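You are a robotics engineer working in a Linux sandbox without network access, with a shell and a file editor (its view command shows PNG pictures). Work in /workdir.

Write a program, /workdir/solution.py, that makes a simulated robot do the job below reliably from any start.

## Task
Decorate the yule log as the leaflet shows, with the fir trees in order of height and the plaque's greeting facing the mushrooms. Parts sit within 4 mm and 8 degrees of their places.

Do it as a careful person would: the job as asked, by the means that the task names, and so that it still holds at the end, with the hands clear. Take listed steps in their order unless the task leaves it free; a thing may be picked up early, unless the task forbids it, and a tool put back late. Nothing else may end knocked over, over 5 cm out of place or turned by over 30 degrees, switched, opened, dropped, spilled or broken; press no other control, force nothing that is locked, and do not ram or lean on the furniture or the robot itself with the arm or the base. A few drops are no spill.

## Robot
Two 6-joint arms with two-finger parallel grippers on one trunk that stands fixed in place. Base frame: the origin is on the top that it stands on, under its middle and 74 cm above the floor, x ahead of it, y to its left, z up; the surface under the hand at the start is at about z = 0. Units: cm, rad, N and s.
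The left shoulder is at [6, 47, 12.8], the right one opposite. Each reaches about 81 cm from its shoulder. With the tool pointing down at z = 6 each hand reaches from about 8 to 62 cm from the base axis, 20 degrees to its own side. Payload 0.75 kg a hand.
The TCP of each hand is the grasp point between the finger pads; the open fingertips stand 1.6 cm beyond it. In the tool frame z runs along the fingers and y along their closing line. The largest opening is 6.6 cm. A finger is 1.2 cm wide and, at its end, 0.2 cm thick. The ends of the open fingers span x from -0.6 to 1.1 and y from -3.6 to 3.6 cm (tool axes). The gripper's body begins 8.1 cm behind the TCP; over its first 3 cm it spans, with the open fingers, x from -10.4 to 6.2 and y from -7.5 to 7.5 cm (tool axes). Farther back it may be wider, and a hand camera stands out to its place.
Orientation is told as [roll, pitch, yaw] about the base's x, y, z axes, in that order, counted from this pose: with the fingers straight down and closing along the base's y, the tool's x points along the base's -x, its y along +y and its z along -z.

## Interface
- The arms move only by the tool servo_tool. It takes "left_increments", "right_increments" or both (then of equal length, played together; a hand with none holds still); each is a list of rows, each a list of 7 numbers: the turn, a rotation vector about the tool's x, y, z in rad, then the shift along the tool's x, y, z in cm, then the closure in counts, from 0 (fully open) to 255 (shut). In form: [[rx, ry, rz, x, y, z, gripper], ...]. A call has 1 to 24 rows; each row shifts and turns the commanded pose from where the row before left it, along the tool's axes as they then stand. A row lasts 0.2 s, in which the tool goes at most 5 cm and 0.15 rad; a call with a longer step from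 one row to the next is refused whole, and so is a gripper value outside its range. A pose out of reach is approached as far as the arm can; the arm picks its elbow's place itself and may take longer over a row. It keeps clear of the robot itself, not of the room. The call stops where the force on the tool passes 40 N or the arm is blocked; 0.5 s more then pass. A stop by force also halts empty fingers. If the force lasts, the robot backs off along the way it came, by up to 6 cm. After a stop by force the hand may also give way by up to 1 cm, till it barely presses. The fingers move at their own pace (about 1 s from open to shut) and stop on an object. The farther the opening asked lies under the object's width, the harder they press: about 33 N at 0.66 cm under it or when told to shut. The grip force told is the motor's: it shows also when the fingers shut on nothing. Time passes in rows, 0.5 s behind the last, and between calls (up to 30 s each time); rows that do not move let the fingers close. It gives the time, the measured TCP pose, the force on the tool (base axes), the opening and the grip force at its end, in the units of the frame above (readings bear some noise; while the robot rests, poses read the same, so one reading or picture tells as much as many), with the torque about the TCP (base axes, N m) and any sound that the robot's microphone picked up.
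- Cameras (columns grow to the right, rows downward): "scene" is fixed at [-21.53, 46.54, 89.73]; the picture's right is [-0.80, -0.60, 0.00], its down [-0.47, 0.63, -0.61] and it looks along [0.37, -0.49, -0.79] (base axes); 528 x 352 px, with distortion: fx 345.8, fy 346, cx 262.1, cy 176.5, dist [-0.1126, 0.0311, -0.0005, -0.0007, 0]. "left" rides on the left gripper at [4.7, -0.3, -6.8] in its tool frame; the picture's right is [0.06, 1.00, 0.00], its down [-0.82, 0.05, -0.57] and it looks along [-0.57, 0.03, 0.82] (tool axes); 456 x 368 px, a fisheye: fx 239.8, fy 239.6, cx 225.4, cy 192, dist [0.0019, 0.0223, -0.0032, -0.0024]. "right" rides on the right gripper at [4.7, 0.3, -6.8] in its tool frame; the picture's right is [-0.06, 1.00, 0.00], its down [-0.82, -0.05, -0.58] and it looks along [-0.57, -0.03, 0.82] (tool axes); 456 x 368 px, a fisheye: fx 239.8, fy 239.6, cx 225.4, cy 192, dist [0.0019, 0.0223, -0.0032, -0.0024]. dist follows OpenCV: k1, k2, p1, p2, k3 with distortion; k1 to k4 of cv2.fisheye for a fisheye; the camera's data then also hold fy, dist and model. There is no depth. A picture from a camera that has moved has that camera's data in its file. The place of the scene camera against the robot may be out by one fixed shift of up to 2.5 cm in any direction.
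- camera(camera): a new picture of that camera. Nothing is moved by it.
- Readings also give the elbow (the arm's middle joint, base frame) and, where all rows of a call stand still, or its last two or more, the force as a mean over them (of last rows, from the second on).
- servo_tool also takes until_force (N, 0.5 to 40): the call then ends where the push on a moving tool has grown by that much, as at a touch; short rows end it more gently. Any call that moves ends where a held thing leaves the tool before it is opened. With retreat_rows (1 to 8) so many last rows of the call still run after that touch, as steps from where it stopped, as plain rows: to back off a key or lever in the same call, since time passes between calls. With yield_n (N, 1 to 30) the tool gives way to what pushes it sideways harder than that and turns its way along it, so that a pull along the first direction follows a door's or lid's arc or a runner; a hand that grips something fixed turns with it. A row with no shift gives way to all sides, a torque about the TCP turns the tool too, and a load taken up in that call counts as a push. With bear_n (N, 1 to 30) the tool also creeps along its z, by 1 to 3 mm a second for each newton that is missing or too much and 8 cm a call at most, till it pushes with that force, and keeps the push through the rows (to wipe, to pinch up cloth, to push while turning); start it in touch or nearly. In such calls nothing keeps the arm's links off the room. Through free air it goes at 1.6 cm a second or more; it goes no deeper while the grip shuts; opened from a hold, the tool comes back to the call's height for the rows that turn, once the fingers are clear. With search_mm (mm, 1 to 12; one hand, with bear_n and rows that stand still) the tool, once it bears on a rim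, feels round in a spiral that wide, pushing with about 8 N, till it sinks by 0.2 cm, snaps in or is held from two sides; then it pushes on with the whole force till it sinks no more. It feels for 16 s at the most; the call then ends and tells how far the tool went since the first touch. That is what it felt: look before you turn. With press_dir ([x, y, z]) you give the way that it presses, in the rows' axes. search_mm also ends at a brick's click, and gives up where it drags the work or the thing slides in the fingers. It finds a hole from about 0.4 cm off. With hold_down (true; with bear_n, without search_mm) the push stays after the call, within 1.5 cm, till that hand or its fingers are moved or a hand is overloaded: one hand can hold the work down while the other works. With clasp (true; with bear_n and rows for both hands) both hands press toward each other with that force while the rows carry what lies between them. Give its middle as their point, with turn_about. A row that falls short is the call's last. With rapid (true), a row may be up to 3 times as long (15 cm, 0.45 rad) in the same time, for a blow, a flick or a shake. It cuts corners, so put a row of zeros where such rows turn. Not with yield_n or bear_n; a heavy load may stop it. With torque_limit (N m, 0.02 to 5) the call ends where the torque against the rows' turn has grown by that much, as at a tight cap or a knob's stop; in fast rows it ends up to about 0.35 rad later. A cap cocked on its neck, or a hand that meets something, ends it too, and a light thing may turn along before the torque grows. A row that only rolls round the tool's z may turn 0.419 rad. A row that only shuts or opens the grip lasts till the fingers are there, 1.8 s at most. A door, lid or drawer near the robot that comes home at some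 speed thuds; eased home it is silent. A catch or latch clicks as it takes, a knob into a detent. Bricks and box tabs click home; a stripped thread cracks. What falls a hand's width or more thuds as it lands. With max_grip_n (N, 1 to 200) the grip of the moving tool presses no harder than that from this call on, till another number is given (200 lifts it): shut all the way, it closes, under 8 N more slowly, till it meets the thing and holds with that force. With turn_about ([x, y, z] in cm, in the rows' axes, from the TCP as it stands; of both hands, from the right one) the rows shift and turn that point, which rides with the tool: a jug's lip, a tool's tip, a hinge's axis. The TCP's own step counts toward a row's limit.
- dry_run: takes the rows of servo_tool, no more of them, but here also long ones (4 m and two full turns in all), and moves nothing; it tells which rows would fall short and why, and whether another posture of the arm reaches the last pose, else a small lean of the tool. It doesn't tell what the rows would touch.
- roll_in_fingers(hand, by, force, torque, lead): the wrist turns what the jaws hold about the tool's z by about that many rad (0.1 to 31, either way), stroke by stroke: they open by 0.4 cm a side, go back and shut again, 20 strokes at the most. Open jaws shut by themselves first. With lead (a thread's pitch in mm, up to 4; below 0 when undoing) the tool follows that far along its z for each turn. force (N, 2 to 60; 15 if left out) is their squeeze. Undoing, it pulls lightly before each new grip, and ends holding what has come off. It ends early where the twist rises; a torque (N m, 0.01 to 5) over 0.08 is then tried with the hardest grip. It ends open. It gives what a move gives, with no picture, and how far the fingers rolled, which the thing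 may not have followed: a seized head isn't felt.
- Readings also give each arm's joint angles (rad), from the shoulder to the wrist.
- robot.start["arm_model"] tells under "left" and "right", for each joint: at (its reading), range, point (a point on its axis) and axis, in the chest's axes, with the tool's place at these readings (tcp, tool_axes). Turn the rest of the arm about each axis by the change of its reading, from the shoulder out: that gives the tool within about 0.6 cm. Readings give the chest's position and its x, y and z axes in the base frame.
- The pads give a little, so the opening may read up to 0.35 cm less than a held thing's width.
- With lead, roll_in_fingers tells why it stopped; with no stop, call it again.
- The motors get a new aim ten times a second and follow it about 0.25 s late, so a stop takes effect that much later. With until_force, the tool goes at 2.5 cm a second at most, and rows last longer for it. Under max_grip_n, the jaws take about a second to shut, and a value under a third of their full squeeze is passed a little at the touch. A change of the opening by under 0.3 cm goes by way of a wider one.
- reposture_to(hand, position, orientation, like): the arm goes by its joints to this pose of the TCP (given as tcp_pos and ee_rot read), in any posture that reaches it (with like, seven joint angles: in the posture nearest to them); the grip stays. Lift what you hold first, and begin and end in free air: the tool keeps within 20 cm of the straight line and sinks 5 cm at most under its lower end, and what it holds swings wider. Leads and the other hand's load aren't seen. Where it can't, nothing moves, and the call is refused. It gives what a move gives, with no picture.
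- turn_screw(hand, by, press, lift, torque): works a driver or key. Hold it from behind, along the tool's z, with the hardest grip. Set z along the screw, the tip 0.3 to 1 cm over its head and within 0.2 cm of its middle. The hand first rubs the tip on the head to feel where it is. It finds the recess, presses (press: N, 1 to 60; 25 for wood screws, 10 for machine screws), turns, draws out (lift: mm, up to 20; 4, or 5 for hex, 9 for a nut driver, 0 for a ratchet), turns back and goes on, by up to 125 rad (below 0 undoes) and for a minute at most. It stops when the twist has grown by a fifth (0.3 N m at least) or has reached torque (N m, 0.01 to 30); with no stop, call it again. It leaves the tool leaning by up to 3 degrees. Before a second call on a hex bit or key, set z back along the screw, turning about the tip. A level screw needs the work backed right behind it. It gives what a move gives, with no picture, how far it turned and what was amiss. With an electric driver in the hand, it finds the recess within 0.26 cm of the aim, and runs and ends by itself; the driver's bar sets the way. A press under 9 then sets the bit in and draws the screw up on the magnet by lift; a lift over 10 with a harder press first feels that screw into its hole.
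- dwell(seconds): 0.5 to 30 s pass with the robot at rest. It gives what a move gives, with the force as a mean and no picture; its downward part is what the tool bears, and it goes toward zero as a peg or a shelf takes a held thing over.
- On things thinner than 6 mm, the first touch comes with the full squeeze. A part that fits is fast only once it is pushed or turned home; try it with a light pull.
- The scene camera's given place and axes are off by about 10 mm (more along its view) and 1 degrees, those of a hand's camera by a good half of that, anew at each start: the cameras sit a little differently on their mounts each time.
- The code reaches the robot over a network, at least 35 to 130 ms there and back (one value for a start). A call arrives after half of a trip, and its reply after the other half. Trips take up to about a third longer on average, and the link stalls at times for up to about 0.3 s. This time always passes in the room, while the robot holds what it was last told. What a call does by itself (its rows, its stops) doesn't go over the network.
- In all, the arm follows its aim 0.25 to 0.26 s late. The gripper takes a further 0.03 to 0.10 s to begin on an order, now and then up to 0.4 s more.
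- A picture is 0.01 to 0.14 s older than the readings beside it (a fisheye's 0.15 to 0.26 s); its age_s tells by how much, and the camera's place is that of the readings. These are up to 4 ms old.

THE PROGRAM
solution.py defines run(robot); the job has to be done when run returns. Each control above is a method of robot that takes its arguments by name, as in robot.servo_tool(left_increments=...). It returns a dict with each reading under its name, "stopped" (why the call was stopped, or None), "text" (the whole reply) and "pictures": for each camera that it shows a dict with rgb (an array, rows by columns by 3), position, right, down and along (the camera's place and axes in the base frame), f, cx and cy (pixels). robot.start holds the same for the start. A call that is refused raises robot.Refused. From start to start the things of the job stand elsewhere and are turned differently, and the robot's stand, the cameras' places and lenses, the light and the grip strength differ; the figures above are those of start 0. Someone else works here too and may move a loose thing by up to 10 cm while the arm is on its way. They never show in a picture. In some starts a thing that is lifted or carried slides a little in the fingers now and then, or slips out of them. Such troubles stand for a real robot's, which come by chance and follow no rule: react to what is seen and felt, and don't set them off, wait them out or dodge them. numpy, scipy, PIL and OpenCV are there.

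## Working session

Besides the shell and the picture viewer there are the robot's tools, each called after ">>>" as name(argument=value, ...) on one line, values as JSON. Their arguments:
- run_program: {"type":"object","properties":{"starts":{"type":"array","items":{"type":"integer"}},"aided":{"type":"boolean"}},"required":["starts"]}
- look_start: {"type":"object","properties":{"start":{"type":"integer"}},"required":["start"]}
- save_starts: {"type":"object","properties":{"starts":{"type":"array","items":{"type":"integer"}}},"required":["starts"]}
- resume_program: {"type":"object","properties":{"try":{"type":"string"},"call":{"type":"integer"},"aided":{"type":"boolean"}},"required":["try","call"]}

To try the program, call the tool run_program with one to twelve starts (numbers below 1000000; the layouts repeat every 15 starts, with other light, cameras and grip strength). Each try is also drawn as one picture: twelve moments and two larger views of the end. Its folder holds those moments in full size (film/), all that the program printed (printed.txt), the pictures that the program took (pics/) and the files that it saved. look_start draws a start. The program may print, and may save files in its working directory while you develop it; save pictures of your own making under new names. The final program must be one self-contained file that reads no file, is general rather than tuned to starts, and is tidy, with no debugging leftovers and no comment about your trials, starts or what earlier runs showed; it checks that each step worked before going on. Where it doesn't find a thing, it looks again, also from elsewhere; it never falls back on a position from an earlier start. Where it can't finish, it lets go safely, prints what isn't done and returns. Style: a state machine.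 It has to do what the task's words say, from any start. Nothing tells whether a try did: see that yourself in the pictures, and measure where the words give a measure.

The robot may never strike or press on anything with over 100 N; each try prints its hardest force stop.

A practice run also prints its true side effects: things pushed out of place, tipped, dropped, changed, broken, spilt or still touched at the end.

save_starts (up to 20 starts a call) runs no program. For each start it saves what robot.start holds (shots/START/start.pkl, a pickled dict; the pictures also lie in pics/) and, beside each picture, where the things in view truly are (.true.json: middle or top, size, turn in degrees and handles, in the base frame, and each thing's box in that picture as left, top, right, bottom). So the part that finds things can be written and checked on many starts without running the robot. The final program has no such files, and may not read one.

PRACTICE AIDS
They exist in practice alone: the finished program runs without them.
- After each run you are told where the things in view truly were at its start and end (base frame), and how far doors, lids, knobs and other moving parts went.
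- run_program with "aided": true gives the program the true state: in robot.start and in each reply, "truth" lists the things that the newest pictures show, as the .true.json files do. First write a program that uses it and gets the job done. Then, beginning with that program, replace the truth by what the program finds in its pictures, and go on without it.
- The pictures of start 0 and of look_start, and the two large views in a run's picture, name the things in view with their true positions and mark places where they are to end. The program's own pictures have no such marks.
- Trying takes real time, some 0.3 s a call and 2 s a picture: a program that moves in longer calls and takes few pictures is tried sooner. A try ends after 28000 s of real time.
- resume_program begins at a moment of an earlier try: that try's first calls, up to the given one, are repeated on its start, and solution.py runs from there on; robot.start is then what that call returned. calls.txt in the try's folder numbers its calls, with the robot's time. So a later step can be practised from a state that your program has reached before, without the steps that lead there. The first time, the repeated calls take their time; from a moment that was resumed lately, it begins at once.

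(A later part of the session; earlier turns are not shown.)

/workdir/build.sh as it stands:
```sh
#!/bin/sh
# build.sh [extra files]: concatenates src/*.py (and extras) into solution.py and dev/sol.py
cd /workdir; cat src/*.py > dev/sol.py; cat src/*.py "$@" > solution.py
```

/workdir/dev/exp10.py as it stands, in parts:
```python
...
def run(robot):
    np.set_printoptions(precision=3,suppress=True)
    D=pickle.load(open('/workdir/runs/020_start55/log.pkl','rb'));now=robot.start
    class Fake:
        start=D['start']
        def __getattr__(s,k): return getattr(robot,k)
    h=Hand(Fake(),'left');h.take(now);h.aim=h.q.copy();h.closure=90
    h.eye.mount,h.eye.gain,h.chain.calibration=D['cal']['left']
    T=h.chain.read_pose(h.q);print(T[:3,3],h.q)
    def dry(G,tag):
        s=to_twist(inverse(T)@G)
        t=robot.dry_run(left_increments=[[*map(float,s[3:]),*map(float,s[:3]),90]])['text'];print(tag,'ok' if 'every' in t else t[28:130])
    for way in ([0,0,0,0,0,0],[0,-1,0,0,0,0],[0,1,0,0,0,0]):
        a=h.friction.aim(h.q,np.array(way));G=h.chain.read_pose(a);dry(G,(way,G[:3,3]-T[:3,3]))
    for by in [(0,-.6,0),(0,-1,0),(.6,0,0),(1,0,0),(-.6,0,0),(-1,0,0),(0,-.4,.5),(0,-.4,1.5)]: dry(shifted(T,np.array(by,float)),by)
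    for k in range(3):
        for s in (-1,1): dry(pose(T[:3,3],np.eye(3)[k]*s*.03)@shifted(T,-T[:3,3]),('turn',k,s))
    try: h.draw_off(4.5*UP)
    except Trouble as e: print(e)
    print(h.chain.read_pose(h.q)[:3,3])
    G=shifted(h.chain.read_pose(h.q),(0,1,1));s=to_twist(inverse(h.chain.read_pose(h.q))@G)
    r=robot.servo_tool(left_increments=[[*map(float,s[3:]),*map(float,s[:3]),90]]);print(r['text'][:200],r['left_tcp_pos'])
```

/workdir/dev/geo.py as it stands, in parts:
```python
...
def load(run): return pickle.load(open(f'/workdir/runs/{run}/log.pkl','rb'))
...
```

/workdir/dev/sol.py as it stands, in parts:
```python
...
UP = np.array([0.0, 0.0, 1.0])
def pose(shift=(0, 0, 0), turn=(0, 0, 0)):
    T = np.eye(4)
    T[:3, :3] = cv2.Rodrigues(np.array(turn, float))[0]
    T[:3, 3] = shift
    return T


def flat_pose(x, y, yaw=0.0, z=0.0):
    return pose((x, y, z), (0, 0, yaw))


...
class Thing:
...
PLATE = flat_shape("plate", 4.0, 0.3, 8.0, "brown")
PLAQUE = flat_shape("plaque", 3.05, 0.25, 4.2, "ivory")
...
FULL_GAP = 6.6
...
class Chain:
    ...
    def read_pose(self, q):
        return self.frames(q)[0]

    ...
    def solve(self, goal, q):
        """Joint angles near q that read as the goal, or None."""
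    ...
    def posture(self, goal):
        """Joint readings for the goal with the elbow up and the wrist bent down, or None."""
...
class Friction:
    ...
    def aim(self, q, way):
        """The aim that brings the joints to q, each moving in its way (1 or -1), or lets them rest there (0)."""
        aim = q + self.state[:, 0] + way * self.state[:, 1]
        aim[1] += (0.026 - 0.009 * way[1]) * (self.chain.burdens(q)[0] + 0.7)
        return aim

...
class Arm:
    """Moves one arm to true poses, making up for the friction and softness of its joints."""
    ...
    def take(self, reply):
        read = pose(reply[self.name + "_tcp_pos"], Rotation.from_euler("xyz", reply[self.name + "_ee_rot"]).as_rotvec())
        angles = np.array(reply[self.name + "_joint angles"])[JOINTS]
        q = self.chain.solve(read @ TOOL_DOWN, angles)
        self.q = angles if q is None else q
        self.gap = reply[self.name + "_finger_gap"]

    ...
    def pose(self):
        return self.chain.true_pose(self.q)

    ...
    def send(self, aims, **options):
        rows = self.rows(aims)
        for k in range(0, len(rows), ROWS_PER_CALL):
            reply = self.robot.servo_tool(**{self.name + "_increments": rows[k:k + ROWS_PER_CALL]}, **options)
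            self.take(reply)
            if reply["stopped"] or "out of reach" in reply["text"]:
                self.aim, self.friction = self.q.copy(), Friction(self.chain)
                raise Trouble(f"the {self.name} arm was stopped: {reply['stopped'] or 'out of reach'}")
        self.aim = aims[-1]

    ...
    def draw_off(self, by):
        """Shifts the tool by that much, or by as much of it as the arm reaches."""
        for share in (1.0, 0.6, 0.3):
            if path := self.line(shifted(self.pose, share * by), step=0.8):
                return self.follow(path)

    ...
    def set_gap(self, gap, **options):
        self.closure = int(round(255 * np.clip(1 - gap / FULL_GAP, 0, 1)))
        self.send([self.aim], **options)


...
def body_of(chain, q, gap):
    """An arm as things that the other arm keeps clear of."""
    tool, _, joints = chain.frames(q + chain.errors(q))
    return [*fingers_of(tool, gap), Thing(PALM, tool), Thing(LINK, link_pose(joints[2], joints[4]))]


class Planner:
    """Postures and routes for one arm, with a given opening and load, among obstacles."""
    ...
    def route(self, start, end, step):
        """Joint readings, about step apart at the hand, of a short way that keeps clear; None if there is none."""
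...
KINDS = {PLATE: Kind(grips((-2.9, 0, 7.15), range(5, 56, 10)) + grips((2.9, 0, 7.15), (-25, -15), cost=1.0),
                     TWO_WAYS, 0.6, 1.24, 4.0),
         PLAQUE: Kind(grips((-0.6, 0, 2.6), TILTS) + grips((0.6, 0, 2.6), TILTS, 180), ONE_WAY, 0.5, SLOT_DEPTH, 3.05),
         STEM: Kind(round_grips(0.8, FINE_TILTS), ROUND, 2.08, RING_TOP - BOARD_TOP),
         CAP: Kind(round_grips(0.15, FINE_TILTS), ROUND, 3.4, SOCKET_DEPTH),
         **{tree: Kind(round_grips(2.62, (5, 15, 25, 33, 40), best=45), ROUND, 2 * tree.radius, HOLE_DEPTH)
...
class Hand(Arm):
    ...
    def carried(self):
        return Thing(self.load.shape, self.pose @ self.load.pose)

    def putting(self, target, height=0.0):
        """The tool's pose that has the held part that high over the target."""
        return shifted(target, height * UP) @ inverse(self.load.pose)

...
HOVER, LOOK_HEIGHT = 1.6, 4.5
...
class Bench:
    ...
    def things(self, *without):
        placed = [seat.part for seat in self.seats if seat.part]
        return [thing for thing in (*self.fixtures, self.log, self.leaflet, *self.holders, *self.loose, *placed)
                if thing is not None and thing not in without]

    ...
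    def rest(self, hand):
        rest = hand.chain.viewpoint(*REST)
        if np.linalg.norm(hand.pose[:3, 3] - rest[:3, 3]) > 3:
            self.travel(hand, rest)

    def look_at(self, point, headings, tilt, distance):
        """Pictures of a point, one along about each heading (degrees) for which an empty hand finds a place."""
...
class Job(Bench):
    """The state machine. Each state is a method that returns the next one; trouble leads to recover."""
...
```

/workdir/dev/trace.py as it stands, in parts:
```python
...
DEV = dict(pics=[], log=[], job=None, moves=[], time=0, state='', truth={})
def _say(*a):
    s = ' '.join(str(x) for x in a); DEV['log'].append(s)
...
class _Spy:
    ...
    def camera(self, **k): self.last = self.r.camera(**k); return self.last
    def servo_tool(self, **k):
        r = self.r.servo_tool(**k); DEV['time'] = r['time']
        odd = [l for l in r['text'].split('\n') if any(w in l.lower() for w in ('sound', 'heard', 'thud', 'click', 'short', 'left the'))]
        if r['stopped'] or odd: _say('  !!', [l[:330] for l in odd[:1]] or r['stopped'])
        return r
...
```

>>> run_program(starts=[100,101,102,103,104,105,106,107,108,109,110,111])

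```text
start 100: the program ran to its end; ended at 1042 s after 486 calls; force stops 0; side effects: none; picture: runs/025_start100/film.png
truly, at the start (base frame, cm): chocolate end plate middle [16.1, 32.0, 4.6], turned -90.0 degrees; chocolate end plate middle [16.1, 26.5, 4.6], turned -90.0 degrees; greeting plaque middle [16.2, 21.0, 2.7], turned 0.0 degrees; tall fir tree middle [19.9, -32.5, 4.8], turned 90.0 degrees; medium fir tree middle [19.8, -39.1, 4.3], turned 90.0 degrees; small fir tree middle [19.9, -25.9, 3.9], turned 90.0 degrees; mushroom stem middle [5.8, 31.3, 1.7], turned 111.0 degrees; mushroom cap middle [2.1, -17.8, 0.9], turned 110.0 degrees; mushroom stem middle [1.1, 18.9, 1.7], turned 78.0 degrees; mushroom cap middle [2.4, -30.3, 0.9], turned 60.0 degrees; mushroom stem middle [2.0, 8.3, 1.7], turned 123.0 degrees; mushroom cap middle [11.1, -34.8, 0.9], turned 94.0 degrees; yule log leaflet middle [35.4, 1.6, 14.5], turned -90.0 degrees; yule log middle [16.5, -2.2, 3.8], turned -90.0 degrees; chocolate rack middle [16.1, 26.5, 0.9], turned -90.0 degrees; tree block middle [19.9, -32.5, 1.5], turned -90.0 degrees
truly, at the end (base frame, cm): chocolate end plate middle [19.1, -15.1, 4.8], turned -90.0 degrees; chocolate end plate middle [19.1, 10.5, 4.8], turned -90.0 degrees; greeting plaque middle [19.1, -9.6, 8.5], turned -90.0 degrees; tall fir tree middle [19.0, 7.0, 9.4], turned -90.0 degrees; medium fir tree middle [19.1, 1.9, 8.9], turned -51.0 degrees; small fir tree middle [19.0, -2.6, 8.5], turned 39.0 degrees; mushroom stem middle [11.5, -10.8, 2.5], turned -29.0 degrees; mushroom cap middle [11.3, 0.3, 4.3], turned 41.0 degrees; mushroom stem middle [11.2, 0.2, 2.5], turned 149.0 degrees; mushroom cap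 middle [11.5, -10.7, 4.3], turned -161.0 degrees; mushroom cap middle [11.5, 6.1, 4.3], turned -177.0 degrees; tree block middle [19.7, -32.7, 1.5], turned -90.0 degrees; chocolate rack middle [16.1, 26.7, 0.9], turned -89.0 degrees; yule log middle [16.5, -2.3, 3.8], turned -90.0 degrees; yule log leaflet middle [35.4, 1.6, 14.5], turned -90.0 degrees
fetch: the left arm was stopped: out of reach
The yule log is decorated.

start 101: the program ran to its end; ended at 956 s after 459 calls; force stops 0; side effects: none; picture: runs/025_start101/film.png
truly, at the start (base frame, cm): chocolate end plate middle [16.8, 35.2, 4.6], turned -72.0 degrees; chocolate end plate middle [18.4, 29.9, 4.6], turned -72.0 degrees; greeting plaque middle [20.1, 24.7, 2.7], turned 18.0 degrees; tall fir tree middle [20.1, -31.7, 4.8], turned 85.0 degrees; medium fir tree middle [19.5, -38.3, 4.3], turned 85.0 degrees; small fir tree middle [20.7, -25.1, 3.9], turned 85.0 degrees; mushroom stem middle [2.5, 32.4, 1.7], turned 69.0 degrees; mushroom cap middle [3.9, -24.3, 0.9], turned 110.0 degrees; mushroom stem middle [7.8, 26.6, 1.7], turned 62.0 degrees; mushroom cap middle [10.0, -29.1, 0.9], turned 120.0 degrees; mushroom stem middle [5.0, 13.8, 1.7], turned 128.0 degrees; yule log leaflet middle [34.0, -7.8, 14.5], turned -92.0 degrees; yule log middle [16.5, -2.2, 3.8], turned -90.0 degrees; chocolate rack middle [18.4, 29.9, 0.9], turned -72.0 degrees; tree block middle [20.1, -31.7, 1.5], turned -95.0 degrees
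truly, at the end (base frame, cm): chocolate end plate middle [19.2, -15.1, 4.8], turned -90.0 degrees; chocolate end plate middle [19.0, 10.6, 4.8], turned -90.0 degrees; greeting plaque middle [19.1, -9.5, 8.5], turned -90.0 degrees; tall fir tree middle [19.1, 7.0, 9.4], turned -101.0 degrees; medium fir tree middle [19.1, 1.9, 8.9], turned 20.0 degrees; small fir tree middle [19.1, -2.6, 8.5], turned -170.0 degrees; mushroom stem middle [11.5, -10.7, 2.5], turned -60.0 degrees; mushroom cap middle [11.3, 0.4, 4.3], turned -31.0 degrees; mushroom stem middle [11.2, 0.3, 2.5], turned 123.0 degrees; mushroom cap middle [11.4, 6.2, 4.3], turned 170.0 degrees; mushroom cap middle [11.6, -10.7, 4.3], turned 136.0 degrees; tree block middle [20.1, -31.9, 1.5], turned -95.0 degrees; chocolate rack middle [18.4, 30.0, 0.9], turned -72.0 degrees; yule log leaflet middle [34.0, -7.8, 14.5], turned -92.0 degrees; yule log middle [16.5, -2.3, 3.8], turned -90.0 degrees
The yule log is decorated.

start 102: the program ran to its end; ended at 911 s after 450 calls; force stops 0; side effects: none; picture: runs/025_start102/film.png
truly, at the start (base frame, cm): chocolate end plate middle [20.5, 30.8, 4.6], turned -111.0 degrees; chocolate end plate middle [18.6, 25.6, 4.6], turned -111.0 degrees; greeting plaque middle [16.7, 20.5, 2.7], turned -21.0 degrees; tall fir tree middle [22.9, -35.9, 4.8], turned 83.0 degrees; medium fir tree middle [22.1, -42.5, 4.3], turned 83.0 degrees; small fir tree middle [23.7, -29.4, 3.9], turned 83.0 degrees; mushroom stem middle [0.9, 32.6, 1.7], turned 66.0 degrees; mushroom cap middle [4.2, -19.8, 0.9], turned 72.0 degrees; mushroom stem middle [1.0, 19.4, 1.7], turned 99.0 degrees; mushroom cap middle [3.1, -33.2, 0.9], turned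 76.0 degrees; mushroom stem middle [-0.4, 13.7, 1.7], turned 115.0 degrees; mushroom cap middle [11.6, -35.9, 0.9], turned 96.0 degrees; yule log leaflet middle [35.6, 3.3, 14.5], turned -86.0 degrees; tree block middle [22.9, -35.9, 1.5], turned -97.0 degrees; yule log middle [16.5, -2.2, 3.8], turned -90.0 degrees; chocolate rack middle [18.6, 25.6, 0.9], turned -111.0 degrees
truly, at the end (base frame, cm): chocolate end plate middle [19.2, 10.5, 4.8], turned -90.0 degrees; chocolate end plate middle [19.1, -15.1, 4.8], turned 90.0 degrees; greeting plaque middle [19.1, -9.5, 8.5], turned -90.0 degrees; tall fir tree middle [19.2, 7.0, 9.4], turned -100.0 degrees; medium fir tree middle [19.2, 2.0, 8.9], turned -60.0 degrees; small fir tree middle [19.2, -2.5, 8.5], turned -100.0 degrees; mushroom stem middle [11.6, -10.8, 2.5], turned -54.0 degrees; mushroom cap middle [11.4, 0.3, 4.3], turned 22.0 degrees; mushroom stem middle [11.3, 0.3, 2.5], turned 150.0 degrees; mushroom cap middle [11.7, 6.3, 4.3], turned 136.0 degrees; mushroom stem middle [11.6, 6.2, 2.5], turned -83.0 degrees; mushroom cap middle [11.7, -10.8, 4.3], turned -154.0 degrees; tree block middle [23.0, -35.9, 1.5], turned -97.0 degrees; chocolate rack middle [18.7, 25.8, 0.9], turned -110.0 degrees; yule log leaflet middle [35.6, 3.3, 14.5], turned -86.0 degrees; yule log middle [16.5, -2.3, 3.8], turned -90.0 degrees
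The yule log is decorated.

start 103: the program ran to its end; ended at 899 s after 438 calls; force stops 0; side effects: none; picture: runs/025_start103/film.png
truly, at the start (base frame, cm): chocolate end plate middle [18.6, 29.8, 4.6], turned -81.0 degrees; chocolate end plate middle [19.4, 24.4, 4.6], turned -81.0 degrees; greeting plaque middle [20.3, 18.9, 2.7], turned 9.0 degrees; tall fir tree middle [21.8, -34.1, 4.8], turned 71.0 degrees; medium fir tree middle [19.7, -40.4, 4.3], turned 71.0 degrees; small fir tree middle [23.9, -27.9, 3.9], turned 71.0 degrees; mushroom stem middle [9.1, 33.0, 1.7], turned 90.0 degrees; mushroom cap middle [1.7, -21.0, 0.9], turned 109.0 degrees; mushroom stem middle [-0.6, 26.1, 1.7], turned 105.0 degrees; mushroom cap middle [9.2, -22.7, 0.9], turned 108.0 degrees; mushroom stem middle [-1.4, 10.5, 1.7], turned 77.0 degrees; mushroom cap middle [8.4, -28.9, 0.9], turned 83.0 degrees; yule log leaflet middle [34.8, 5.6, 14.5], turned -87.0 degrees; tree block middle [21.8, -34.1, 1.5], turned -109.0 degrees; chocolate rack middle [19.4, 24.4, 0.9], turned -81.0 degrees; yule log middle [16.5, -2.2, 3.8], turned -90.0 degrees
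truly, at the end (base frame, cm): chocolate end plate middle [19.2, -15.1, 4.8], turned 90.0 degrees; chocolate end plate middle [19.1, 10.6, 4.8], turned -90.0 degrees; greeting plaque middle [19.1, -9.4, 8.5], turned -90.0 degrees; tall fir tree middle [19.2, 7.0, 9.4], turned 20.0 degrees; medium fir tree middle [19.2, 2.0, 8.9], turned -60.0 degrees; small fir tree middle [19.1, -2.5, 8.5], turned -111.0 degrees; mushroom stem middle [11.5, 6.2, 2.5], turned -11.0 degrees; mushroom cap middle [11.3, 0.4, 4.3], turned 85.0 degrees; mushroom stem middle [11.2, 0.3, 2.5], turned 155.0 degrees; mushroom cap middle [11.5, 6.2, 4.3], turned 98.0 degrees; mushroom stem middle [11.6, -10.7, 2.5], turned 107.0 degrees; mushroom cap middle [11.6, -10.6, 4.3], turned 112.0 degrees; tree block middle [21.8, -34.0, 1.5], turned -109.0 degrees; chocolate rack middle [19.4, 24.4, 0.9], turned -80.0 degrees; yule log leaflet middle [34.8, 5.6, 14.5], turned -87.0 degrees; yule log middle [16.5, -2.3, 3.8], turned -90.0 degrees
The yule log is decorated.

start 104: the program ran to its end; ended at 1068 s after 528 calls; force stops 0; side effects: none; picture: runs/025_start104/film.png
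truly, at the start (base frame, cm): chocolate end plate middle [22.6, 33.1, 4.6], turned -58.0 degrees; chocolate end plate middle [25.6, 28.4, 4.6], turned -58.0 degrees; greeting plaque middle [28.5, 23.7, 2.7], turned 32.0 degrees; tall fir tree middle [23.1, -32.2, 4.8], turned 92.0 degrees; medium fir tree middle [23.3, -38.8, 4.3], turned 92.0 degrees; small fir tree middle [22.9, -25.6, 3.9], turned 92.0 degrees; mushroom stem middle [0.6, 22.7, 1.7], turned 83.0 degrees; mushroom cap middle [2.6, -16.4, 0.9], turned 88.0 degrees; mushroom stem middle [7.5, 27.8, 1.7], turned 115.0 degrees; mushroom cap middle [9.8, -22.9, 0.9], turned 53.0 degrees; mushroom stem middle [11.1, 20.4, 1.7], turned 96.0 degrees; mushroom cap middle [14.4, -31.6, 0.9], turned 59.0 degrees; yule log leaflet middle [36.2, -4.6, 14.5], turned -88.0 degrees; yule log middle [16.5, -2.2, 3.8], turned -90.0 degrees; chocolate rack middle [25.6, 28.4, 0.9], turned -58.0 degrees; tree block middle [23.1, -32.2, 1.5], turned -88.0 degrees
truly, at the end (base frame, cm): chocolate end plate middle [19.1, -15.1, 4.8], turned 90.0 degrees; chocolate end plate middle [19.1, 10.6, 4.8], turned -90.0 degrees; greeting plaque middle [19.1, -9.5, 8.5], turned -90.0 degrees; tall fir tree middle [19.1, 7.0, 9.4], turned -100.0 degrees; medium fir tree middle [19.1, 1.9, 8.9], turned 69.0 degrees; small fir tree middle [19.1, -2.6, 8.5], turned 100.0 degrees; mushroom stem middle [11.5, -10.8, 2.5], turned 94.0 degrees; mushroom cap middle [11.5, -10.7, 4.3], turned 168.0 degrees; mushroom stem middle [11.2, 0.2, 2.5], turned -174.0 degrees; mushroom cap middle [11.1, 0.2, 4.3], turned -43.0 degrees; mushroom cap middle [11.6, 6.3, 4.3], turned -150.0 degrees; tree block middle [23.0, -32.4, 1.5],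 turned -89.0 degrees; chocolate rack middle [25.5, 28.5, 0.9], turned -57.0 degrees; yule log leaflet middle [36.2, -4.6, 14.5], turned -88.0 degrees; yule log middle [16.5, -2.3, 3.8], turned -90.0 degrees
fetch: the cap is not where it was
The yule log is decorated.

start 105: the program ran to its end; ended at 972 s after 479 calls; force stops 0; side effects: none; picture: runs/025_start105/film.png
truly, at the start (base frame, cm): chocolate end plate middle [20.1, 35.7, 4.6], turned -55.0 degrees; chocolate end plate middle [23.2, 31.1, 4.6], turned -55.0 degrees; greeting plaque middle [26.3, 26.6, 2.7], turned 35.0 degrees; tall fir tree middle [26.6, -35.3, 4.8], turned 81.0 degrees; medium fir tree middle [25.6, -41.9, 4.3], turned 81.0 degrees; small fir tree middle [27.6, -28.8, 3.9], turned 81.0 degrees; mushroom stem middle [0.4, 20.5, 1.7], turned 91.0 degrees; mushroom cap middle [3.6, -23.5, 0.9], turned 105.0 degrees; mushroom stem middle [11.6, 25.3, 1.7], turned 114.0 degrees; mushroom cap middle [16.9, -22.5, 0.9], turned 101.0 degrees; mushroom stem middle [2.6, 16.5, 1.7], turned 102.0 degrees; mushroom cap middle [2.9, -34.5, 0.9], turned 72.0 degrees; yule log leaflet middle [34.6, -2.1, 14.5], turned -90.0 degrees; yule log middle [16.5, -2.2, 3.8], turned -90.0 degrees; chocolate rack middle [23.2, 31.1, 0.9], turned -55.0 degrees; tree block middle [26.6, -35.3, 1.5], turned -99.0 degrees
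truly, at the end (base frame, cm): chocolate end plate middle [19.1, 10.6, 4.8], turned -90.0 degrees; chocolate end plate middle [19.1, -15.1, 4.8], turned 90.0 degrees; greeting plaque middle [19.1, -9.6, 8.5], turned -90.0 degrees; tall fir tree middle [19.1, 7.0, 9.4], turned -100.0 degrees; medium fir tree middle [19.1, 2.0, 8.9], turned 69.0 degrees; small fir tree middle [19.1, -2.6, 8.5], turned 90.0 degrees; mushroom stem middle [11.2, 0.3, 2.5], turned 170.0 degrees; mushroom cap middle [11.2, 0.4, 4.3], turned 16.0 degrees; mushroom stem middle [11.5, 6.3, 2.5], turned -116.0 degrees; mushroom cap middle [11.6, 6.3, 4.3], turned -20.0 degrees; mushroom stem middle [11.5, -10.7, 2.5], turned -8.0 degrees; mushroom cap middle [11.4, -10.7, 4.3], turned -159.0 degrees; tree block middle [26.6, -35.4, 1.5], turned -98.0 degrees; chocolate rack middle [23.2, 31.1, 0.9], turned -55.0 degrees; yule log leaflet middle [34.6, -2.1, 14.5], turned -90.0 degrees; yule log middle [16.5, -2.3, 3.8], turned -90.0 degrees
fetch: the right arm finds no clear way
The yule log is decorated.

start 106: the program ran to its end; ended at 1077 s after 515 calls; force stops 0; side effects: none; picture: runs/025_start106/film.png
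truly, at the start (base frame, cm): chocolate end plate middle [27.1, 35.0, 4.6], turned -76.0 degrees; chocolate end plate middle [28.5, 29.7, 4.6], turned -76.0 degrees; greeting plaque middle [29.8, 24.3, 2.7], turned 14.0 degrees; tall fir tree middle [28.0, -36.1, 4.8], turned 114.0 degrees; medium fir tree middle [30.7, -42.1, 4.3], turned 114.0 degrees; small fir tree middle [25.3, -30.1, 3.9], turned 114.0 degrees; mushroom stem middle [18.8, 32.4, 1.7], turned 119.0 degrees; mushroom cap middle [22.5, -22.3, 0.9], turned 91.0 degrees; mushroom stem middle [0.7, 27.3, 1.7], turned 123.0 degrees; mushroom cap middle [10.8, -23.7, 0.9], turned 91.0 degrees; mushroom stem middle [16.9, 19.1, 1.7], turned 90.0 degrees; mushroom cap middle [11.2, -32.2, 0.9], turned 112.0 degrees; yule log leaflet middle [35.2, -2.6, 14.5], turned -90.0 degrees; yule log middle [16.5, -2.2, 3.8], turned -90.0 degrees; chocolate rack middle [28.5, 29.7, 0.9], turned -76.0 degrees; tree block middle [28.0, -36.1, 1.5], turned -66.0 degrees
truly, at the end (base frame, cm): chocolate end plate middle [19.0, 10.6, 4.8], turned -90.0 degrees; chocolate end plate middle [19.1, -15.1, 4.8], turned 90.0 degrees; greeting plaque middle [19.2, -9.5, 8.5], turned -90.0 degrees; tall fir tree middle [19.2, 7.0, 9.4], turned -100.0 degrees; medium fir tree middle [19.2, 1.9, 8.9], turned 111.0 degrees; small fir tree middle [19.1, -2.5, 8.5], turned 91.0 degrees; mushroom stem middle [11.2, 0.3, 2.5], turned 51.0 degrees; mushroom cap middle [11.6, 6.4, 4.3], turned -58.0 degrees; mushroom stem middle [11.6, -10.7, 2.5], turned -86.0 degrees; mushroom cap middle [11.2, 0.3, 4.3], turned 11.0 degrees; mushroom stem middle [11.6, 6.3, 2.5], turned -130.0 degrees; mushroom cap middle [11.6, -10.6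, 4.3], turned -116.0 degrees; tree block middle [28.1, -35.9, 1.5], turned -65.0 degrees; chocolate rack middle [28.5, 29.7, 0.9], turned -76.0 degrees; yule log leaflet middle [35.2, -2.6, 14.5], turned -90.0 degrees; yule log middle [16.5, -2.2, 3.8], turned -90.0 degrees
The yule log is decorated.

start 107: the program ran to its end; ended at 990 s after 468 calls; force stops 0; side effects: none; picture: runs/025_start107/film.png
truly, at the start (base frame, cm): chocolate end plate middle [17.2, 30.7, 4.6], turned -84.0 degrees; chocolate end plate middle [17.8, 25.2, 4.6], turned -84.0 degrees; greeting plaque middle [18.5, 19.7, 2.7], turned 6.0 degrees; tall fir tree middle [25.6, -36.2, 4.8], turned 69.0 degrees; medium fir tree middle [23.3, -42.3, 4.3], turned 69.0 degrees; small fir tree middle [27.9, -30.0, 3.9], turned 69.0 degrees; mushroom stem middle [1.1, 22.3, 1.7], turned 116.0 degrees; mushroom cap middle [11.6, -22.5, 0.9], turned 89.0 degrees; mushroom stem middle [4.9, 28.8, 1.7], turned 110.0 degrees; mushroom cap middle [10.1, -31.1, 0.9], turned 109.0 degrees; mushroom stem middle [1.7, 11.7, 1.7], turned 85.0 degrees; mushroom cap middle [4.2, -31.7, 0.9], turned 69.0 degrees; yule log leaflet middle [36.8, 0.6, 14.5], turned -91.0 degrees; yule log middle [16.5, -2.2, 3.8], turned -90.0 degrees; chocolate rack middle [17.8, 25.2, 0.9], turned -84.0 degrees; tree block middle [25.6, -36.2, 1.5], turned -111.0 degrees
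truly, at the end (base frame, cm): chocolate end plate middle [19.0, -15.1, 4.8], turned -90.0 degrees; chocolate end plate middle [19.1, 10.5, 4.8], turned -90.0 degrees; greeting plaque middle [19.1, -9.5, 8.5], turned -90.0 degrees; tall fir tree middle [19.1, 7.0, 9.4], turned -150.0 degrees; medium fir tree middle [19.1, 1.9, 8.9], turned -60.0 degrees; small fir tree middle [19.1, -2.6, 8.5], turned -130.0 degrees; mushroom stem middle [11.5, -10.8, 2.5], turned -104.0 degrees; mushroom cap middle [11.1, 0.1, 4.3], turned 159.0 degrees; mushroom stem middle [11.2, 0.2, 2.5], turned -160.0 degrees; mushroom cap middle [11.4, 6.3, 4.3], turned -110.0 degrees; mushroom stem middle [11.5, 6.3, 2.5], turned -26.0 degrees; mushroom cap middle [11.5, -10.7, 4.3], turned 179.0 degrees; tree block middle [25.7, -36.2, 1.5], turned -110.0 degrees; chocolate rack middle [17.8, 25.3, 0.9], turned -83.0 degrees; yule log middle [16.5, -2.3, 3.8], turned -90.0 degrees; yule log leaflet middle [36.8, 0.6, 14.5], turned -91.0 degrees
The yule log is decorated.

start 108: the program ran to its end; ended at 1144 s after 550 calls; force stops 0; side effects: none; picture: runs/025_start108/film.png
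truly, at the start (base frame, cm): chocolate end plate middle [26.2, 36.7, 4.6], turned -69.0 degrees; chocolate end plate middle [28.2, 31.5, 4.6], turned -69.0 degrees; greeting plaque middle [30.2, 26.4, 2.7], turned 21.0 degrees; tall fir tree middle [20.0, -30.9, 4.8], turned 76.0 degrees; medium fir tree middle [18.3, -37.2, 4.3], turned 76.0 degrees; small fir tree middle [21.6, -24.5, 3.9], turned 76.0 degrees; mushroom stem middle [1.2, 30.7, 1.7], turned 54.0 degrees; mushroom cap middle [7.6, -19.1, 0.9], turned 126.0 degrees; mushroom stem middle [13.8, 24.5, 1.7], turned 68.0 degrees; mushroom cap middle [7.4, -26.2, 0.9], turned 77.0 degrees; mushroom stem middle [4.2, 19.5, 1.7], turned 120.0 degrees; mushroom cap middle [-0.1, -30.8, 0.9], turned 75.0 degrees; yule log leaflet middle [35.9, -3.6, 14.5], turned -93.0 degrees; chocolate rack middle [28.2, 31.5, 0.9], turned -69.0 degrees; yule log middle [16.5, 2.8, 3.8], turned -90.0 degrees; tree block middle [20.0, -30.9, 1.5], turned -104.0 degrees
truly, at the end (base frame, cm): chocolate end plate middle [19.1, 15.6, 4.8], turned -90.0 degrees; chocolate end plate middle [19.1, -10.1, 4.8], turned 90.0 degrees; greeting plaque middle [19.1, -4.5, 8.5], turned -90.0 degrees; tall fir tree middle [19.2, 12.1, 9.4], turned -130.0 degrees; medium fir tree middle [19.1, 6.9, 8.9], turned 0.0 degrees; small fir tree middle [19.1, 2.4, 8.5], turned -111.0 degrees; mushroom cap middle [11.3, 5.3, 4.3], turned 16.0 degrees; mushroom stem middle [11.5, -5.7, 2.5], turned 148.0 degrees; mushroom cap middle [11.6, 11.4, 4.3], turned -89.0 degrees; mushroom stem middle [11.2, 5.3, 2.5], turned 151.0 degrees; mushroom cap middle [11.5, -5.7, 4.3], turned -144.0 degrees; tree block middle [20.0, -30.8, 1.5],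 turned -105.0 degrees; chocolate rack middle [28.1, 31.8, 0.9], turned -69.0 degrees; yule log leaflet middle [35.9, -3.6, 14.5], turned -93.0 degrees; yule log middle [16.5, 2.7, 3.8], turned -90.0 degrees
carry: the right arm was stopped: stopped in row 6 (right hand): the held thing left the tool; the commanded pose is now the measured one
fetch: the cap is not where it was
The yule log is decorated.

start 109: the program ran to its end; ended at 1049 s after 487 calls; force stops 0; side effects: none; picture: runs/025_start109/film.png
truly, at the start (base frame, cm): chocolate end plate middle [18.2, 32.7, 4.6], turned -82.0 degrees; chocolate end plate middle [19.0, 27.3, 4.6], turned -82.0 degrees; greeting plaque middle [19.8, 21.8, 2.7], turned 8.0 degrees; tall fir tree middle [22.5, -34.3, 4.8], turned 80.0 degrees; medium fir tree middle [21.4, -40.8, 4.3], turned 80.0 degrees; small fir tree middle [23.6, -27.8, 3.9], turned 80.0 degrees; mushroom stem middle [9.9, 31.8, 1.7], turned 64.0 degrees; mushroom cap middle [13.7, -23.9, 0.9], turned 108.0 degrees; mushroom stem middle [3.5, 27.3, 1.7], turned 90.0 degrees; mushroom cap middle [4.3, -31.9, 0.9], turned 52.0 degrees; mushroom stem middle [2.2, 8.0, 1.7], turned 103.0 degrees; mushroom cap middle [11.0, -30.2, 0.9], turned 93.0 degrees; yule log leaflet middle [36.2, 1.4, 14.5], turned -92.0 degrees; yule log middle [16.5, -2.2, 3.8], turned -90.0 degrees; tree block middle [22.5, -34.3, 1.5], turned -100.0 degrees; chocolate rack middle [19.0, 27.3, 0.9], turned -82.0 degrees
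truly, at the end (base frame, cm): chocolate end plate middle [19.1, 10.6, 4.8], turned 90.0 degrees; chocolate end plate middle [19.1, -15.1, 4.8], turned 90.0 degrees; greeting plaque middle [19.1, -9.6, 8.5], turned -90.0 degrees; tall fir tree middle [19.1, 7.0, 9.4], turned -101.0 degrees; medium fir tree middle [19.1, 1.9, 8.9], turned 50.0 degrees; small fir tree middle [19.1, -2.6, 8.5], turned 39.0 degrees; mushroom stem middle [11.6, -10.7, 2.5], turned -127.0 degrees; mushroom cap middle [11.3, 0.3, 4.3], turned 17.0 degrees; mushroom stem middle [11.2, 0.3, 2.5], turned 9.0 degrees; mushroom cap middle [11.5, -10.7, 4.3], turned -160.0 degrees; mushroom stem middle [11.6, 6.2, 2.5], turned 172.0 degrees; mushroom cap middle [11.6, 6.3, 4.3], turned -128.0 degrees; tree block middle [22.5, -34.4, 1.5], turned -100.0 degrees; chocolate rack middle [19.0, 27.3, 0.9], turned -81.0 degrees; yule log middle [16.5, -2.3, 3.8], turned -90.0 degrees; yule log leaflet middle [36.2, 1.4, 14.5], turned -92.0 degrees
The yule log is decorated.

start 110: the program ran to its end; ended at 1089 s after 501 calls; force stops 0; side effects: none; picture: runs/025_start110/film.png
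truly, at the start (base frame, cm): chocolate end plate middle [16.5, 32.6, 4.6], turned -79.0 degrees; chocolate end plate middle [17.6, 27.2, 4.6], turned -79.0 degrees; greeting plaque middle [18.6, 21.8, 2.7], turned 11.0 degrees; tall fir tree middle [25.0, -34.8, 4.8], turned 68.0 degrees; medium fir tree middle [22.5, -40.9, 4.3], turned 68.0 degrees; small fir tree middle [27.5, -28.7, 3.9], turned 68.0 degrees; mushroom stem middle [2.0, 29.9, 1.7], turned 93.0 degrees; mushroom cap middle [14.7, -22.5, 0.9], turned 128.0 degrees; mushroom stem middle [2.8, 25.3, 1.7], turned 99.0 degrees; mushroom cap middle [7.0, -32.2, 0.9], turned 87.0 degrees; mushroom stem middle [4.0, 17.6, 1.7], turned 94.0 degrees; mushroom cap middle [14.1, -35.0, 0.9], turned 99.0 degrees; yule log leaflet middle [34.6, -1.6, 14.5], turned -89.0 degrees; yule log middle [16.5, -2.2, 3.8], turned -90.0 degrees; chocolate rack middle [17.6, 27.2, 0.9], turned -79.0 degrees; tree block middle [25.0, -34.8, 1.5], turned -112.0 degrees
truly, at the end (base frame, cm): chocolate end plate middle [19.0, -15.1, 4.8], turned -90.0 degrees; chocolate end plate middle [19.2, 10.6, 4.8], turned -90.0 degrees; greeting plaque middle [19.1, -9.5, 8.5], turned -90.0 degrees; tall fir tree middle [19.1, 7.1, 9.4], turned -101.0 degrees; medium fir tree middle [19.1, 2.0, 8.9], turned -80.0 degrees; small fir tree middle [19.1, -2.5, 8.5], turned -170.0 degrees; mushroom stem middle [11.5, 6.3, 2.5], turned -26.0 degrees; mushroom cap middle [11.3, 0.4, 4.3], turned 29.0 degrees; mushroom stem middle [11.2, 0.3, 2.5], turned 141.0 degrees; mushroom cap middle [11.6, -10.7, 4.3], turned -114.0 degrees; mushroom stem middle [11.6, -10.7, 2.5], turned -16.0 degrees; mushroom cap middle [11.5, 6.4, 4.3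], turned -132.0 degrees; tree block middle [24.8, -34.9, 1.5], turned -112.0 degrees; chocolate rack middle [17.6, 27.2, 0.9], turned -79.0 degrees; yule log middle [16.5, -2.3, 3.8], turned -90.0 degrees; yule log leaflet middle [34.6, -1.6, 14.5], turned -89.0 degrees
The yule log is decorated.

start 111: the program ran to its end; ended at 973 s after 471 calls; force stops 0; side effects: none; picture: runs/025_start111/film.png
truly, at the start (base frame, cm): chocolate end plate middle [29.2, 37.7, 4.6], turned -59.0 degrees; chocolate end plate middle [32.0, 33.0, 4.6], turned -59.0 degrees; greeting plaque middle [34.8, 28.2, 2.7], turned 31.0 degrees; tall fir tree middle [20.0, -31.4, 4.8], turned 83.0 degrees; medium fir tree middle [19.2, -38.0, 4.3], turned 83.0 degrees; small fir tree middle [20.8, -24.9, 3.9], turned 83.0 degrees; mushroom stem middle [17.8, 29.9, 1.7], turned 65.0 degrees; mushroom cap middle [3.6, -13.4, 0.9], turned 72.0 degrees; mushroom stem middle [0.9, 32.1, 1.7], turned 96.0 degrees; mushroom cap middle [5.9, -23.8, 0.9], turned 127.0 degrees; mushroom stem middle [1.9, 20.0, 1.7], turned 119.0 degrees; mushroom cap middle [-0.3, -31.3, 0.9], turned 122.0 degrees; yule log leaflet middle [32.9, 0.5, 14.5], turned -90.0 degrees; chocolate rack middle [32.0, 33.0, 0.9], turned -59.0 degrees; tree block middle [20.0, -31.4, 1.5], turned -97.0 degrees; yule log middle [16.5, 2.8, 3.8], turned -90.0 degrees
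truly, at the end (base frame, cm): chocolate end plate middle [19.1, 15.5, 4.8], turned -90.0 degrees; chocolate end plate middle [19.1, -10.1, 4.8], turned 90.0 degrees; greeting plaque middle [19.1, -4.5, 8.5], turned -90.0 degrees; tall fir tree middle [19.1, 12.0, 9.4], turned -109.0 degrees; medium fir tree middle [19.1, 7.0, 8.9], turned 0.0 degrees; small fir tree middle [19.1, 2.5, 8.5], turned 79.0 degrees; mushroom stem middle [11.5, -5.8, 2.5], turned 111.0 degrees; mushroom cap middle [11.5, -5.9, 4.3], turned 142.0 degrees; mushroom cap middle [11.1, 5.3, 4.3], turned 27.0 degrees; mushroom stem middle [11.2, 5.3, 2.5], turned -120.0 degrees; mushroom cap middle [11.6, 11.3, 4.3], turned -88.0 degrees; tree block middle [19.8, -31.4, 1.5], turned -97.0 degrees; chocolate rack middle [32.0, 33.1, 0.9], turned -59.0 degrees; yule log middle [16.5, 2.7, 3.8], turned -90.0 degrees; yule log leaflet middle [32.9, 0.5, 14.5], turned -90.0 degrees
The yule log is decorated.
```

```bash
cd /workdir; ls runs/025_start108 runs/025_start108/film; python3 - <<'E'
import cv2,glob,numpy as np
im=cv2.imread('/workdir/runs/025_start108/film.png');print(im.shape)
E
```

```text
runs/025_start108:
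calls.txt
film
film.png
pics
printed.txt
solution.py

runs/025_start108/film:
00_0s.png
01_43s.png
02_97s.png
03_142s.png
04_202s.png
05_280s.png
06_351s.png
07_494s.png
08_681s.png
09_846s.png
10_1008s.png
11_1144s.png
(1000, 1280, 3)
```

View /workdir/runs/025_start108/film.png

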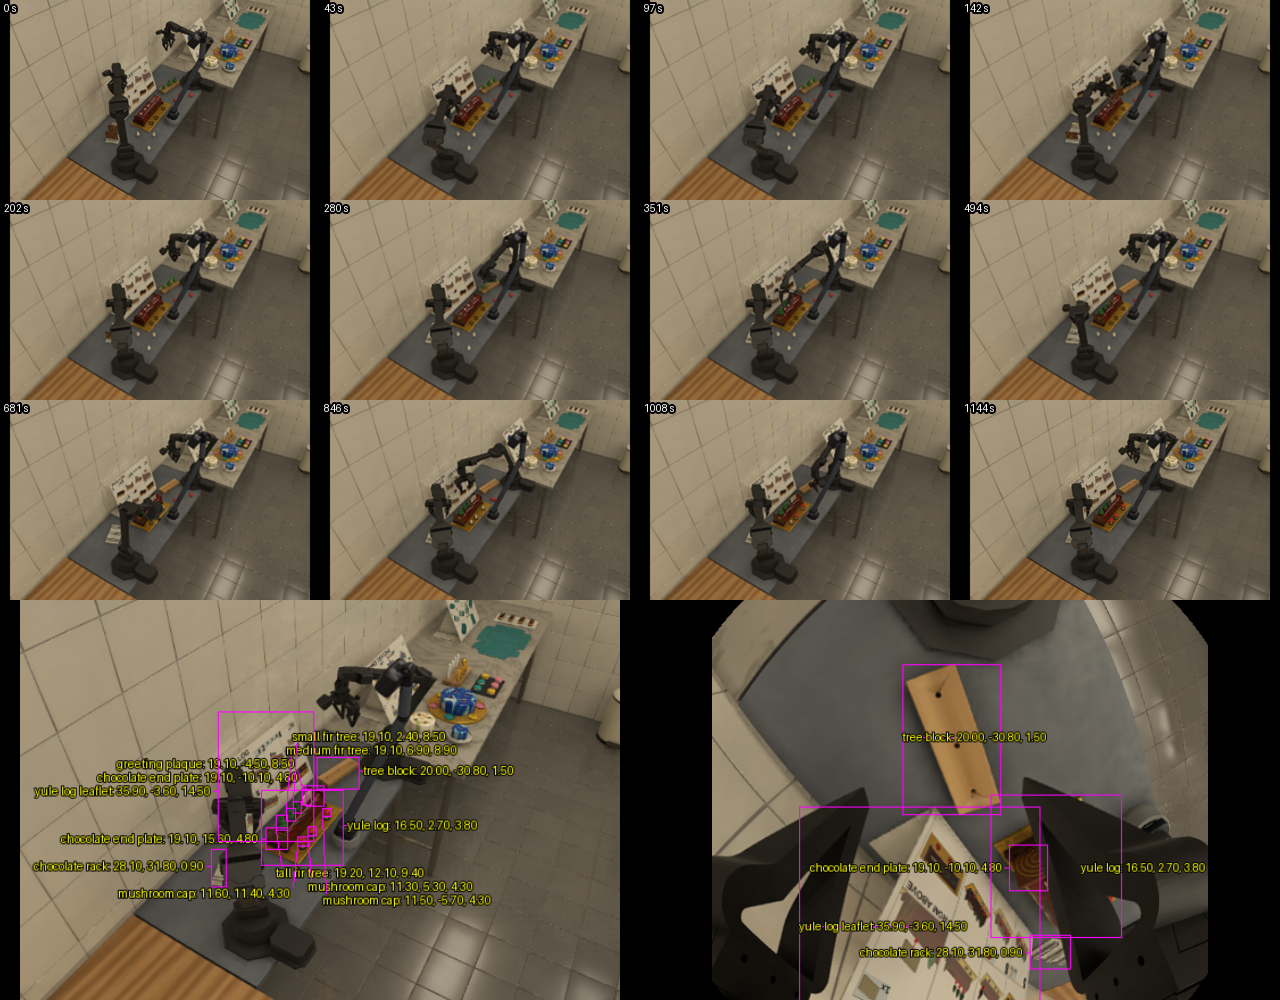

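```bash
cd /workdir; python3 - <<'E'
import cv2,glob,numpy as np
ims=[]
for s in range(100,112):
    fs=sorted(glob.glob(f'runs/025_start{s}/pics/*.png'));im=cv2.imread(fs[-1]);im=(255*(im/255.)**.7).astype(np.uint8)[20:260,60:400].copy()
    cv2.putText(im,str(s),(3,14),0,.5,(0,255,255));ims.append(im)
cv2.imwrite('view/a.png',np.vstack([np.hstack(ims[k:k+4]) for k in (0,4,8)]))
E
grep -n "" runs/025_start108/printed.txt; ls runs/025_start108/pics/*.png | wc -l
```

```text
1:carry: the right arm was stopped: stopped in row 6 (right hand): the held thing left the tool; the commanded pose is now the measured one
2:fetch: the cap is not where it was
3:The yule log is decorated.
122
```

View /workdir/view/a.png

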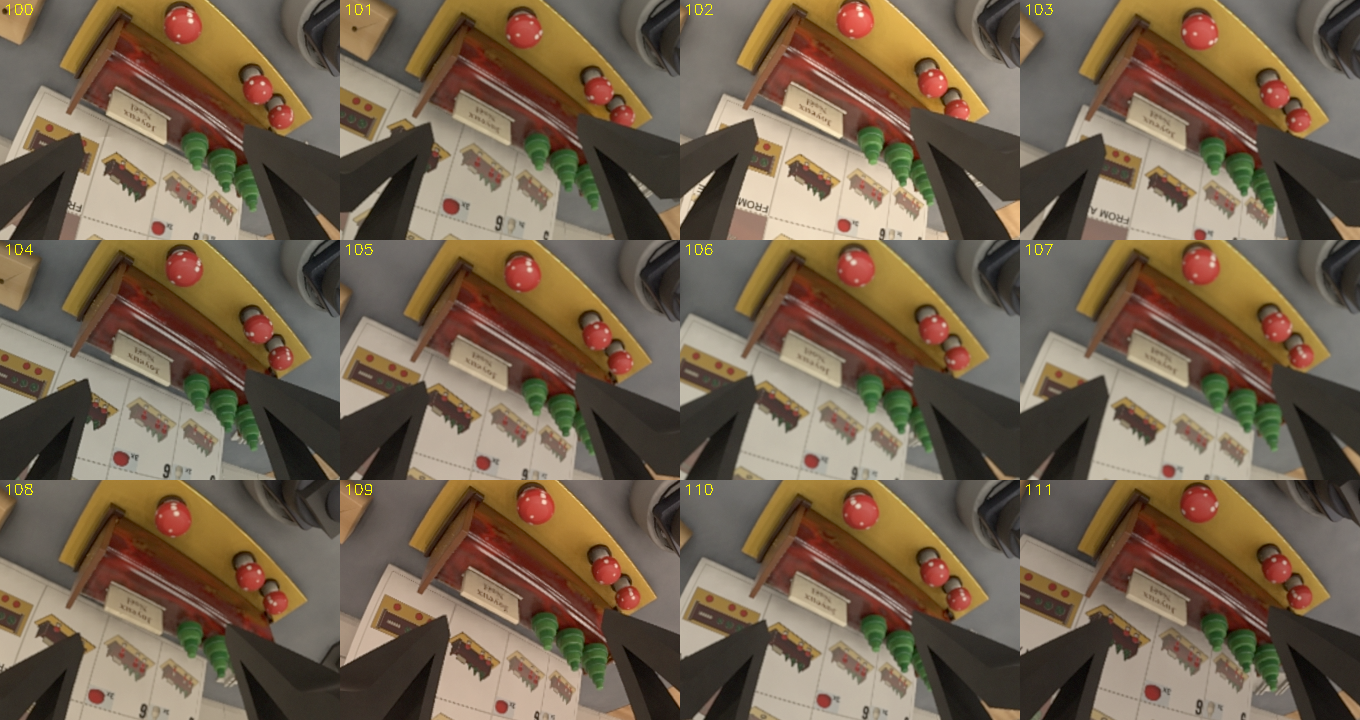

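```bash
cd /workdir
cat > dev/drop.py <<'E'

# dev only: lets parts slip out during their first travel, and records how they come to rest
DROP = dict(rng=None, armed=False, flat=None)
_rows = Arm.rows
def _rows2(self, aims):
    rows = _rows(self, aims)
    if DROP['armed'] and getattr(self, 'load', None) and len(rows) > 9:
        k = int(DROP['rng'].integers(1, min(13, len(rows) - 4))); DROP['armed'] = False
        self.closure = int(255 * (1 - (KINDS[self.load.shape].width + 0.15) / FULL_GAP))
        rows = rows[:k + 6]
        for r in rows[k:]: r[6] = self.closure
        DROP['k'] = k
    return rows
Arm.rows = _rows2
def _skip_seat(job, seat): seat.part = Thing(seat.shape, flat_pose(0, 0, 0, -50))
def _drop(self):
    hand = self.moves[0].hand; kind = KINDS[self.seat.shape]; DROP['armed'] = True
    goal = hand.putting(self.moves[0].target, 0 if len(self.moves) > 1 else kind.depth + HOVER)
    other = self.other(hand)
    path = Planner(hand.chain, self.things() + body_of(other.chain, other.q, other.gap), hand.gap, hand.load).route(hand.q, hand.chain.posture(goal), 2.5)
    with contextlib.suppress(Trouble): hand.send([hand.friction.aim(q, np.sign(q - p)) for p, q in zip([hand.q] + path, path + 5 * path[-1:])])
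    hand.aim = hand.q.copy(); DROP['armed'] = False
    self.last_seen = hand.carried().middle; hand.load = None
    r = hand.robot.servo_tool(**{hand.name + '_increments': [[0, 0, 0, 0, 0, 0, hand.closure]] * 2}, until_force=40); hand.take(r)
    DROP['reset'](hand)
    hand.set_gap(min(kind.width + 1.5, FULL_GAP)); hand.draw_off(LOOK_HEIGHT * UP); self.rest(hand)
    DEV['state'] = 'fallen'; n = len(DEV['pics'])
    self.look_at(np.r_[self.last_seen[:2], 2.0], (0, 120, 240), 10, 16)
    seen = {tuple(x['centre']): x for d in DEV['pics'][n:] for x in d['truth']}
    seen.update({tuple(x['centre']): x for x in hand.robot.camera(camera='scene')['truth']})
    _say('FALL', self.seat.name, 'row', DROP['k'], 'at', self.last_seen, 'pics', n, len(DEV['pics']), [(x['name'].split()[-3:][0], x['centre'], x['yaw'], x['tilt']) for x in seen.values() if self.seat.shape.kind in x['name']])
    DEV.setdefault('falls', []).append(n)
    _skip_seat(self, self.seat); self.troubles = 0
    if self.seat.shape is PLATE or self.seat.shape is PLAQUE:
        for s in self.seats:
            if s.shape in (PLATE, PLAQUE): _skip_seat(self, s)
    return self.choose
def _reset(hand):
    # the commanded pose may lie ahead of the arm after the cut path; take it as the aim
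    hand.aim = DROP['aim'] if DROP.get('aim') is not None else hand.q.copy()
DROP['reset'] = _reset
_send = Arm.send
def _send2(self, aims, **k):
    if DROP['armed'] and getattr(self, 'load', None):
        rows = self.rows(aims); T = self.chain.read_pose(self.aim); DROP['aim'] = None
        r = self.robot.servo_tool(**{self.name + '_increments': rows[:24]}); self.take(r)
        if not r['stopped']:
            for w in rows[:24]: T = T @ pose(w[3:6], w[:3])
            DROP['aim'] = self.chain.solve(T, self.q)
        return
    return _send(self, aims, **k)
Arm.send = _send2
def carry(self): return _drop(self)
def show(self): return _drop(self)
def hand_over(self): return _drop(self)
Job.carry, Job.show, Job.hand_over = carry, show, hand_over
def search(self):
    _skip_seat(self, self.seat); self.troubles = 0
    return self.choose
Job.search = search
def inspect(self): return self.finish
Job.inspect = inspect
def survey(self, old=Job.survey):
    out = old(self)
    DROP['rng'] = np.random.default_rng(int(abs(self.hands[0].robot.start['left_tcp_pos'][0]) * 1000))
    if DROP['rng'].random() < 0.3:
        for s in self.seats[:2]: _skip_seat(self, s)
    return out
Job.survey = survey
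E
./build.sh dev/trace.py dev/drop.py; python3 -c "import solution"
```

```text
(no output)
```

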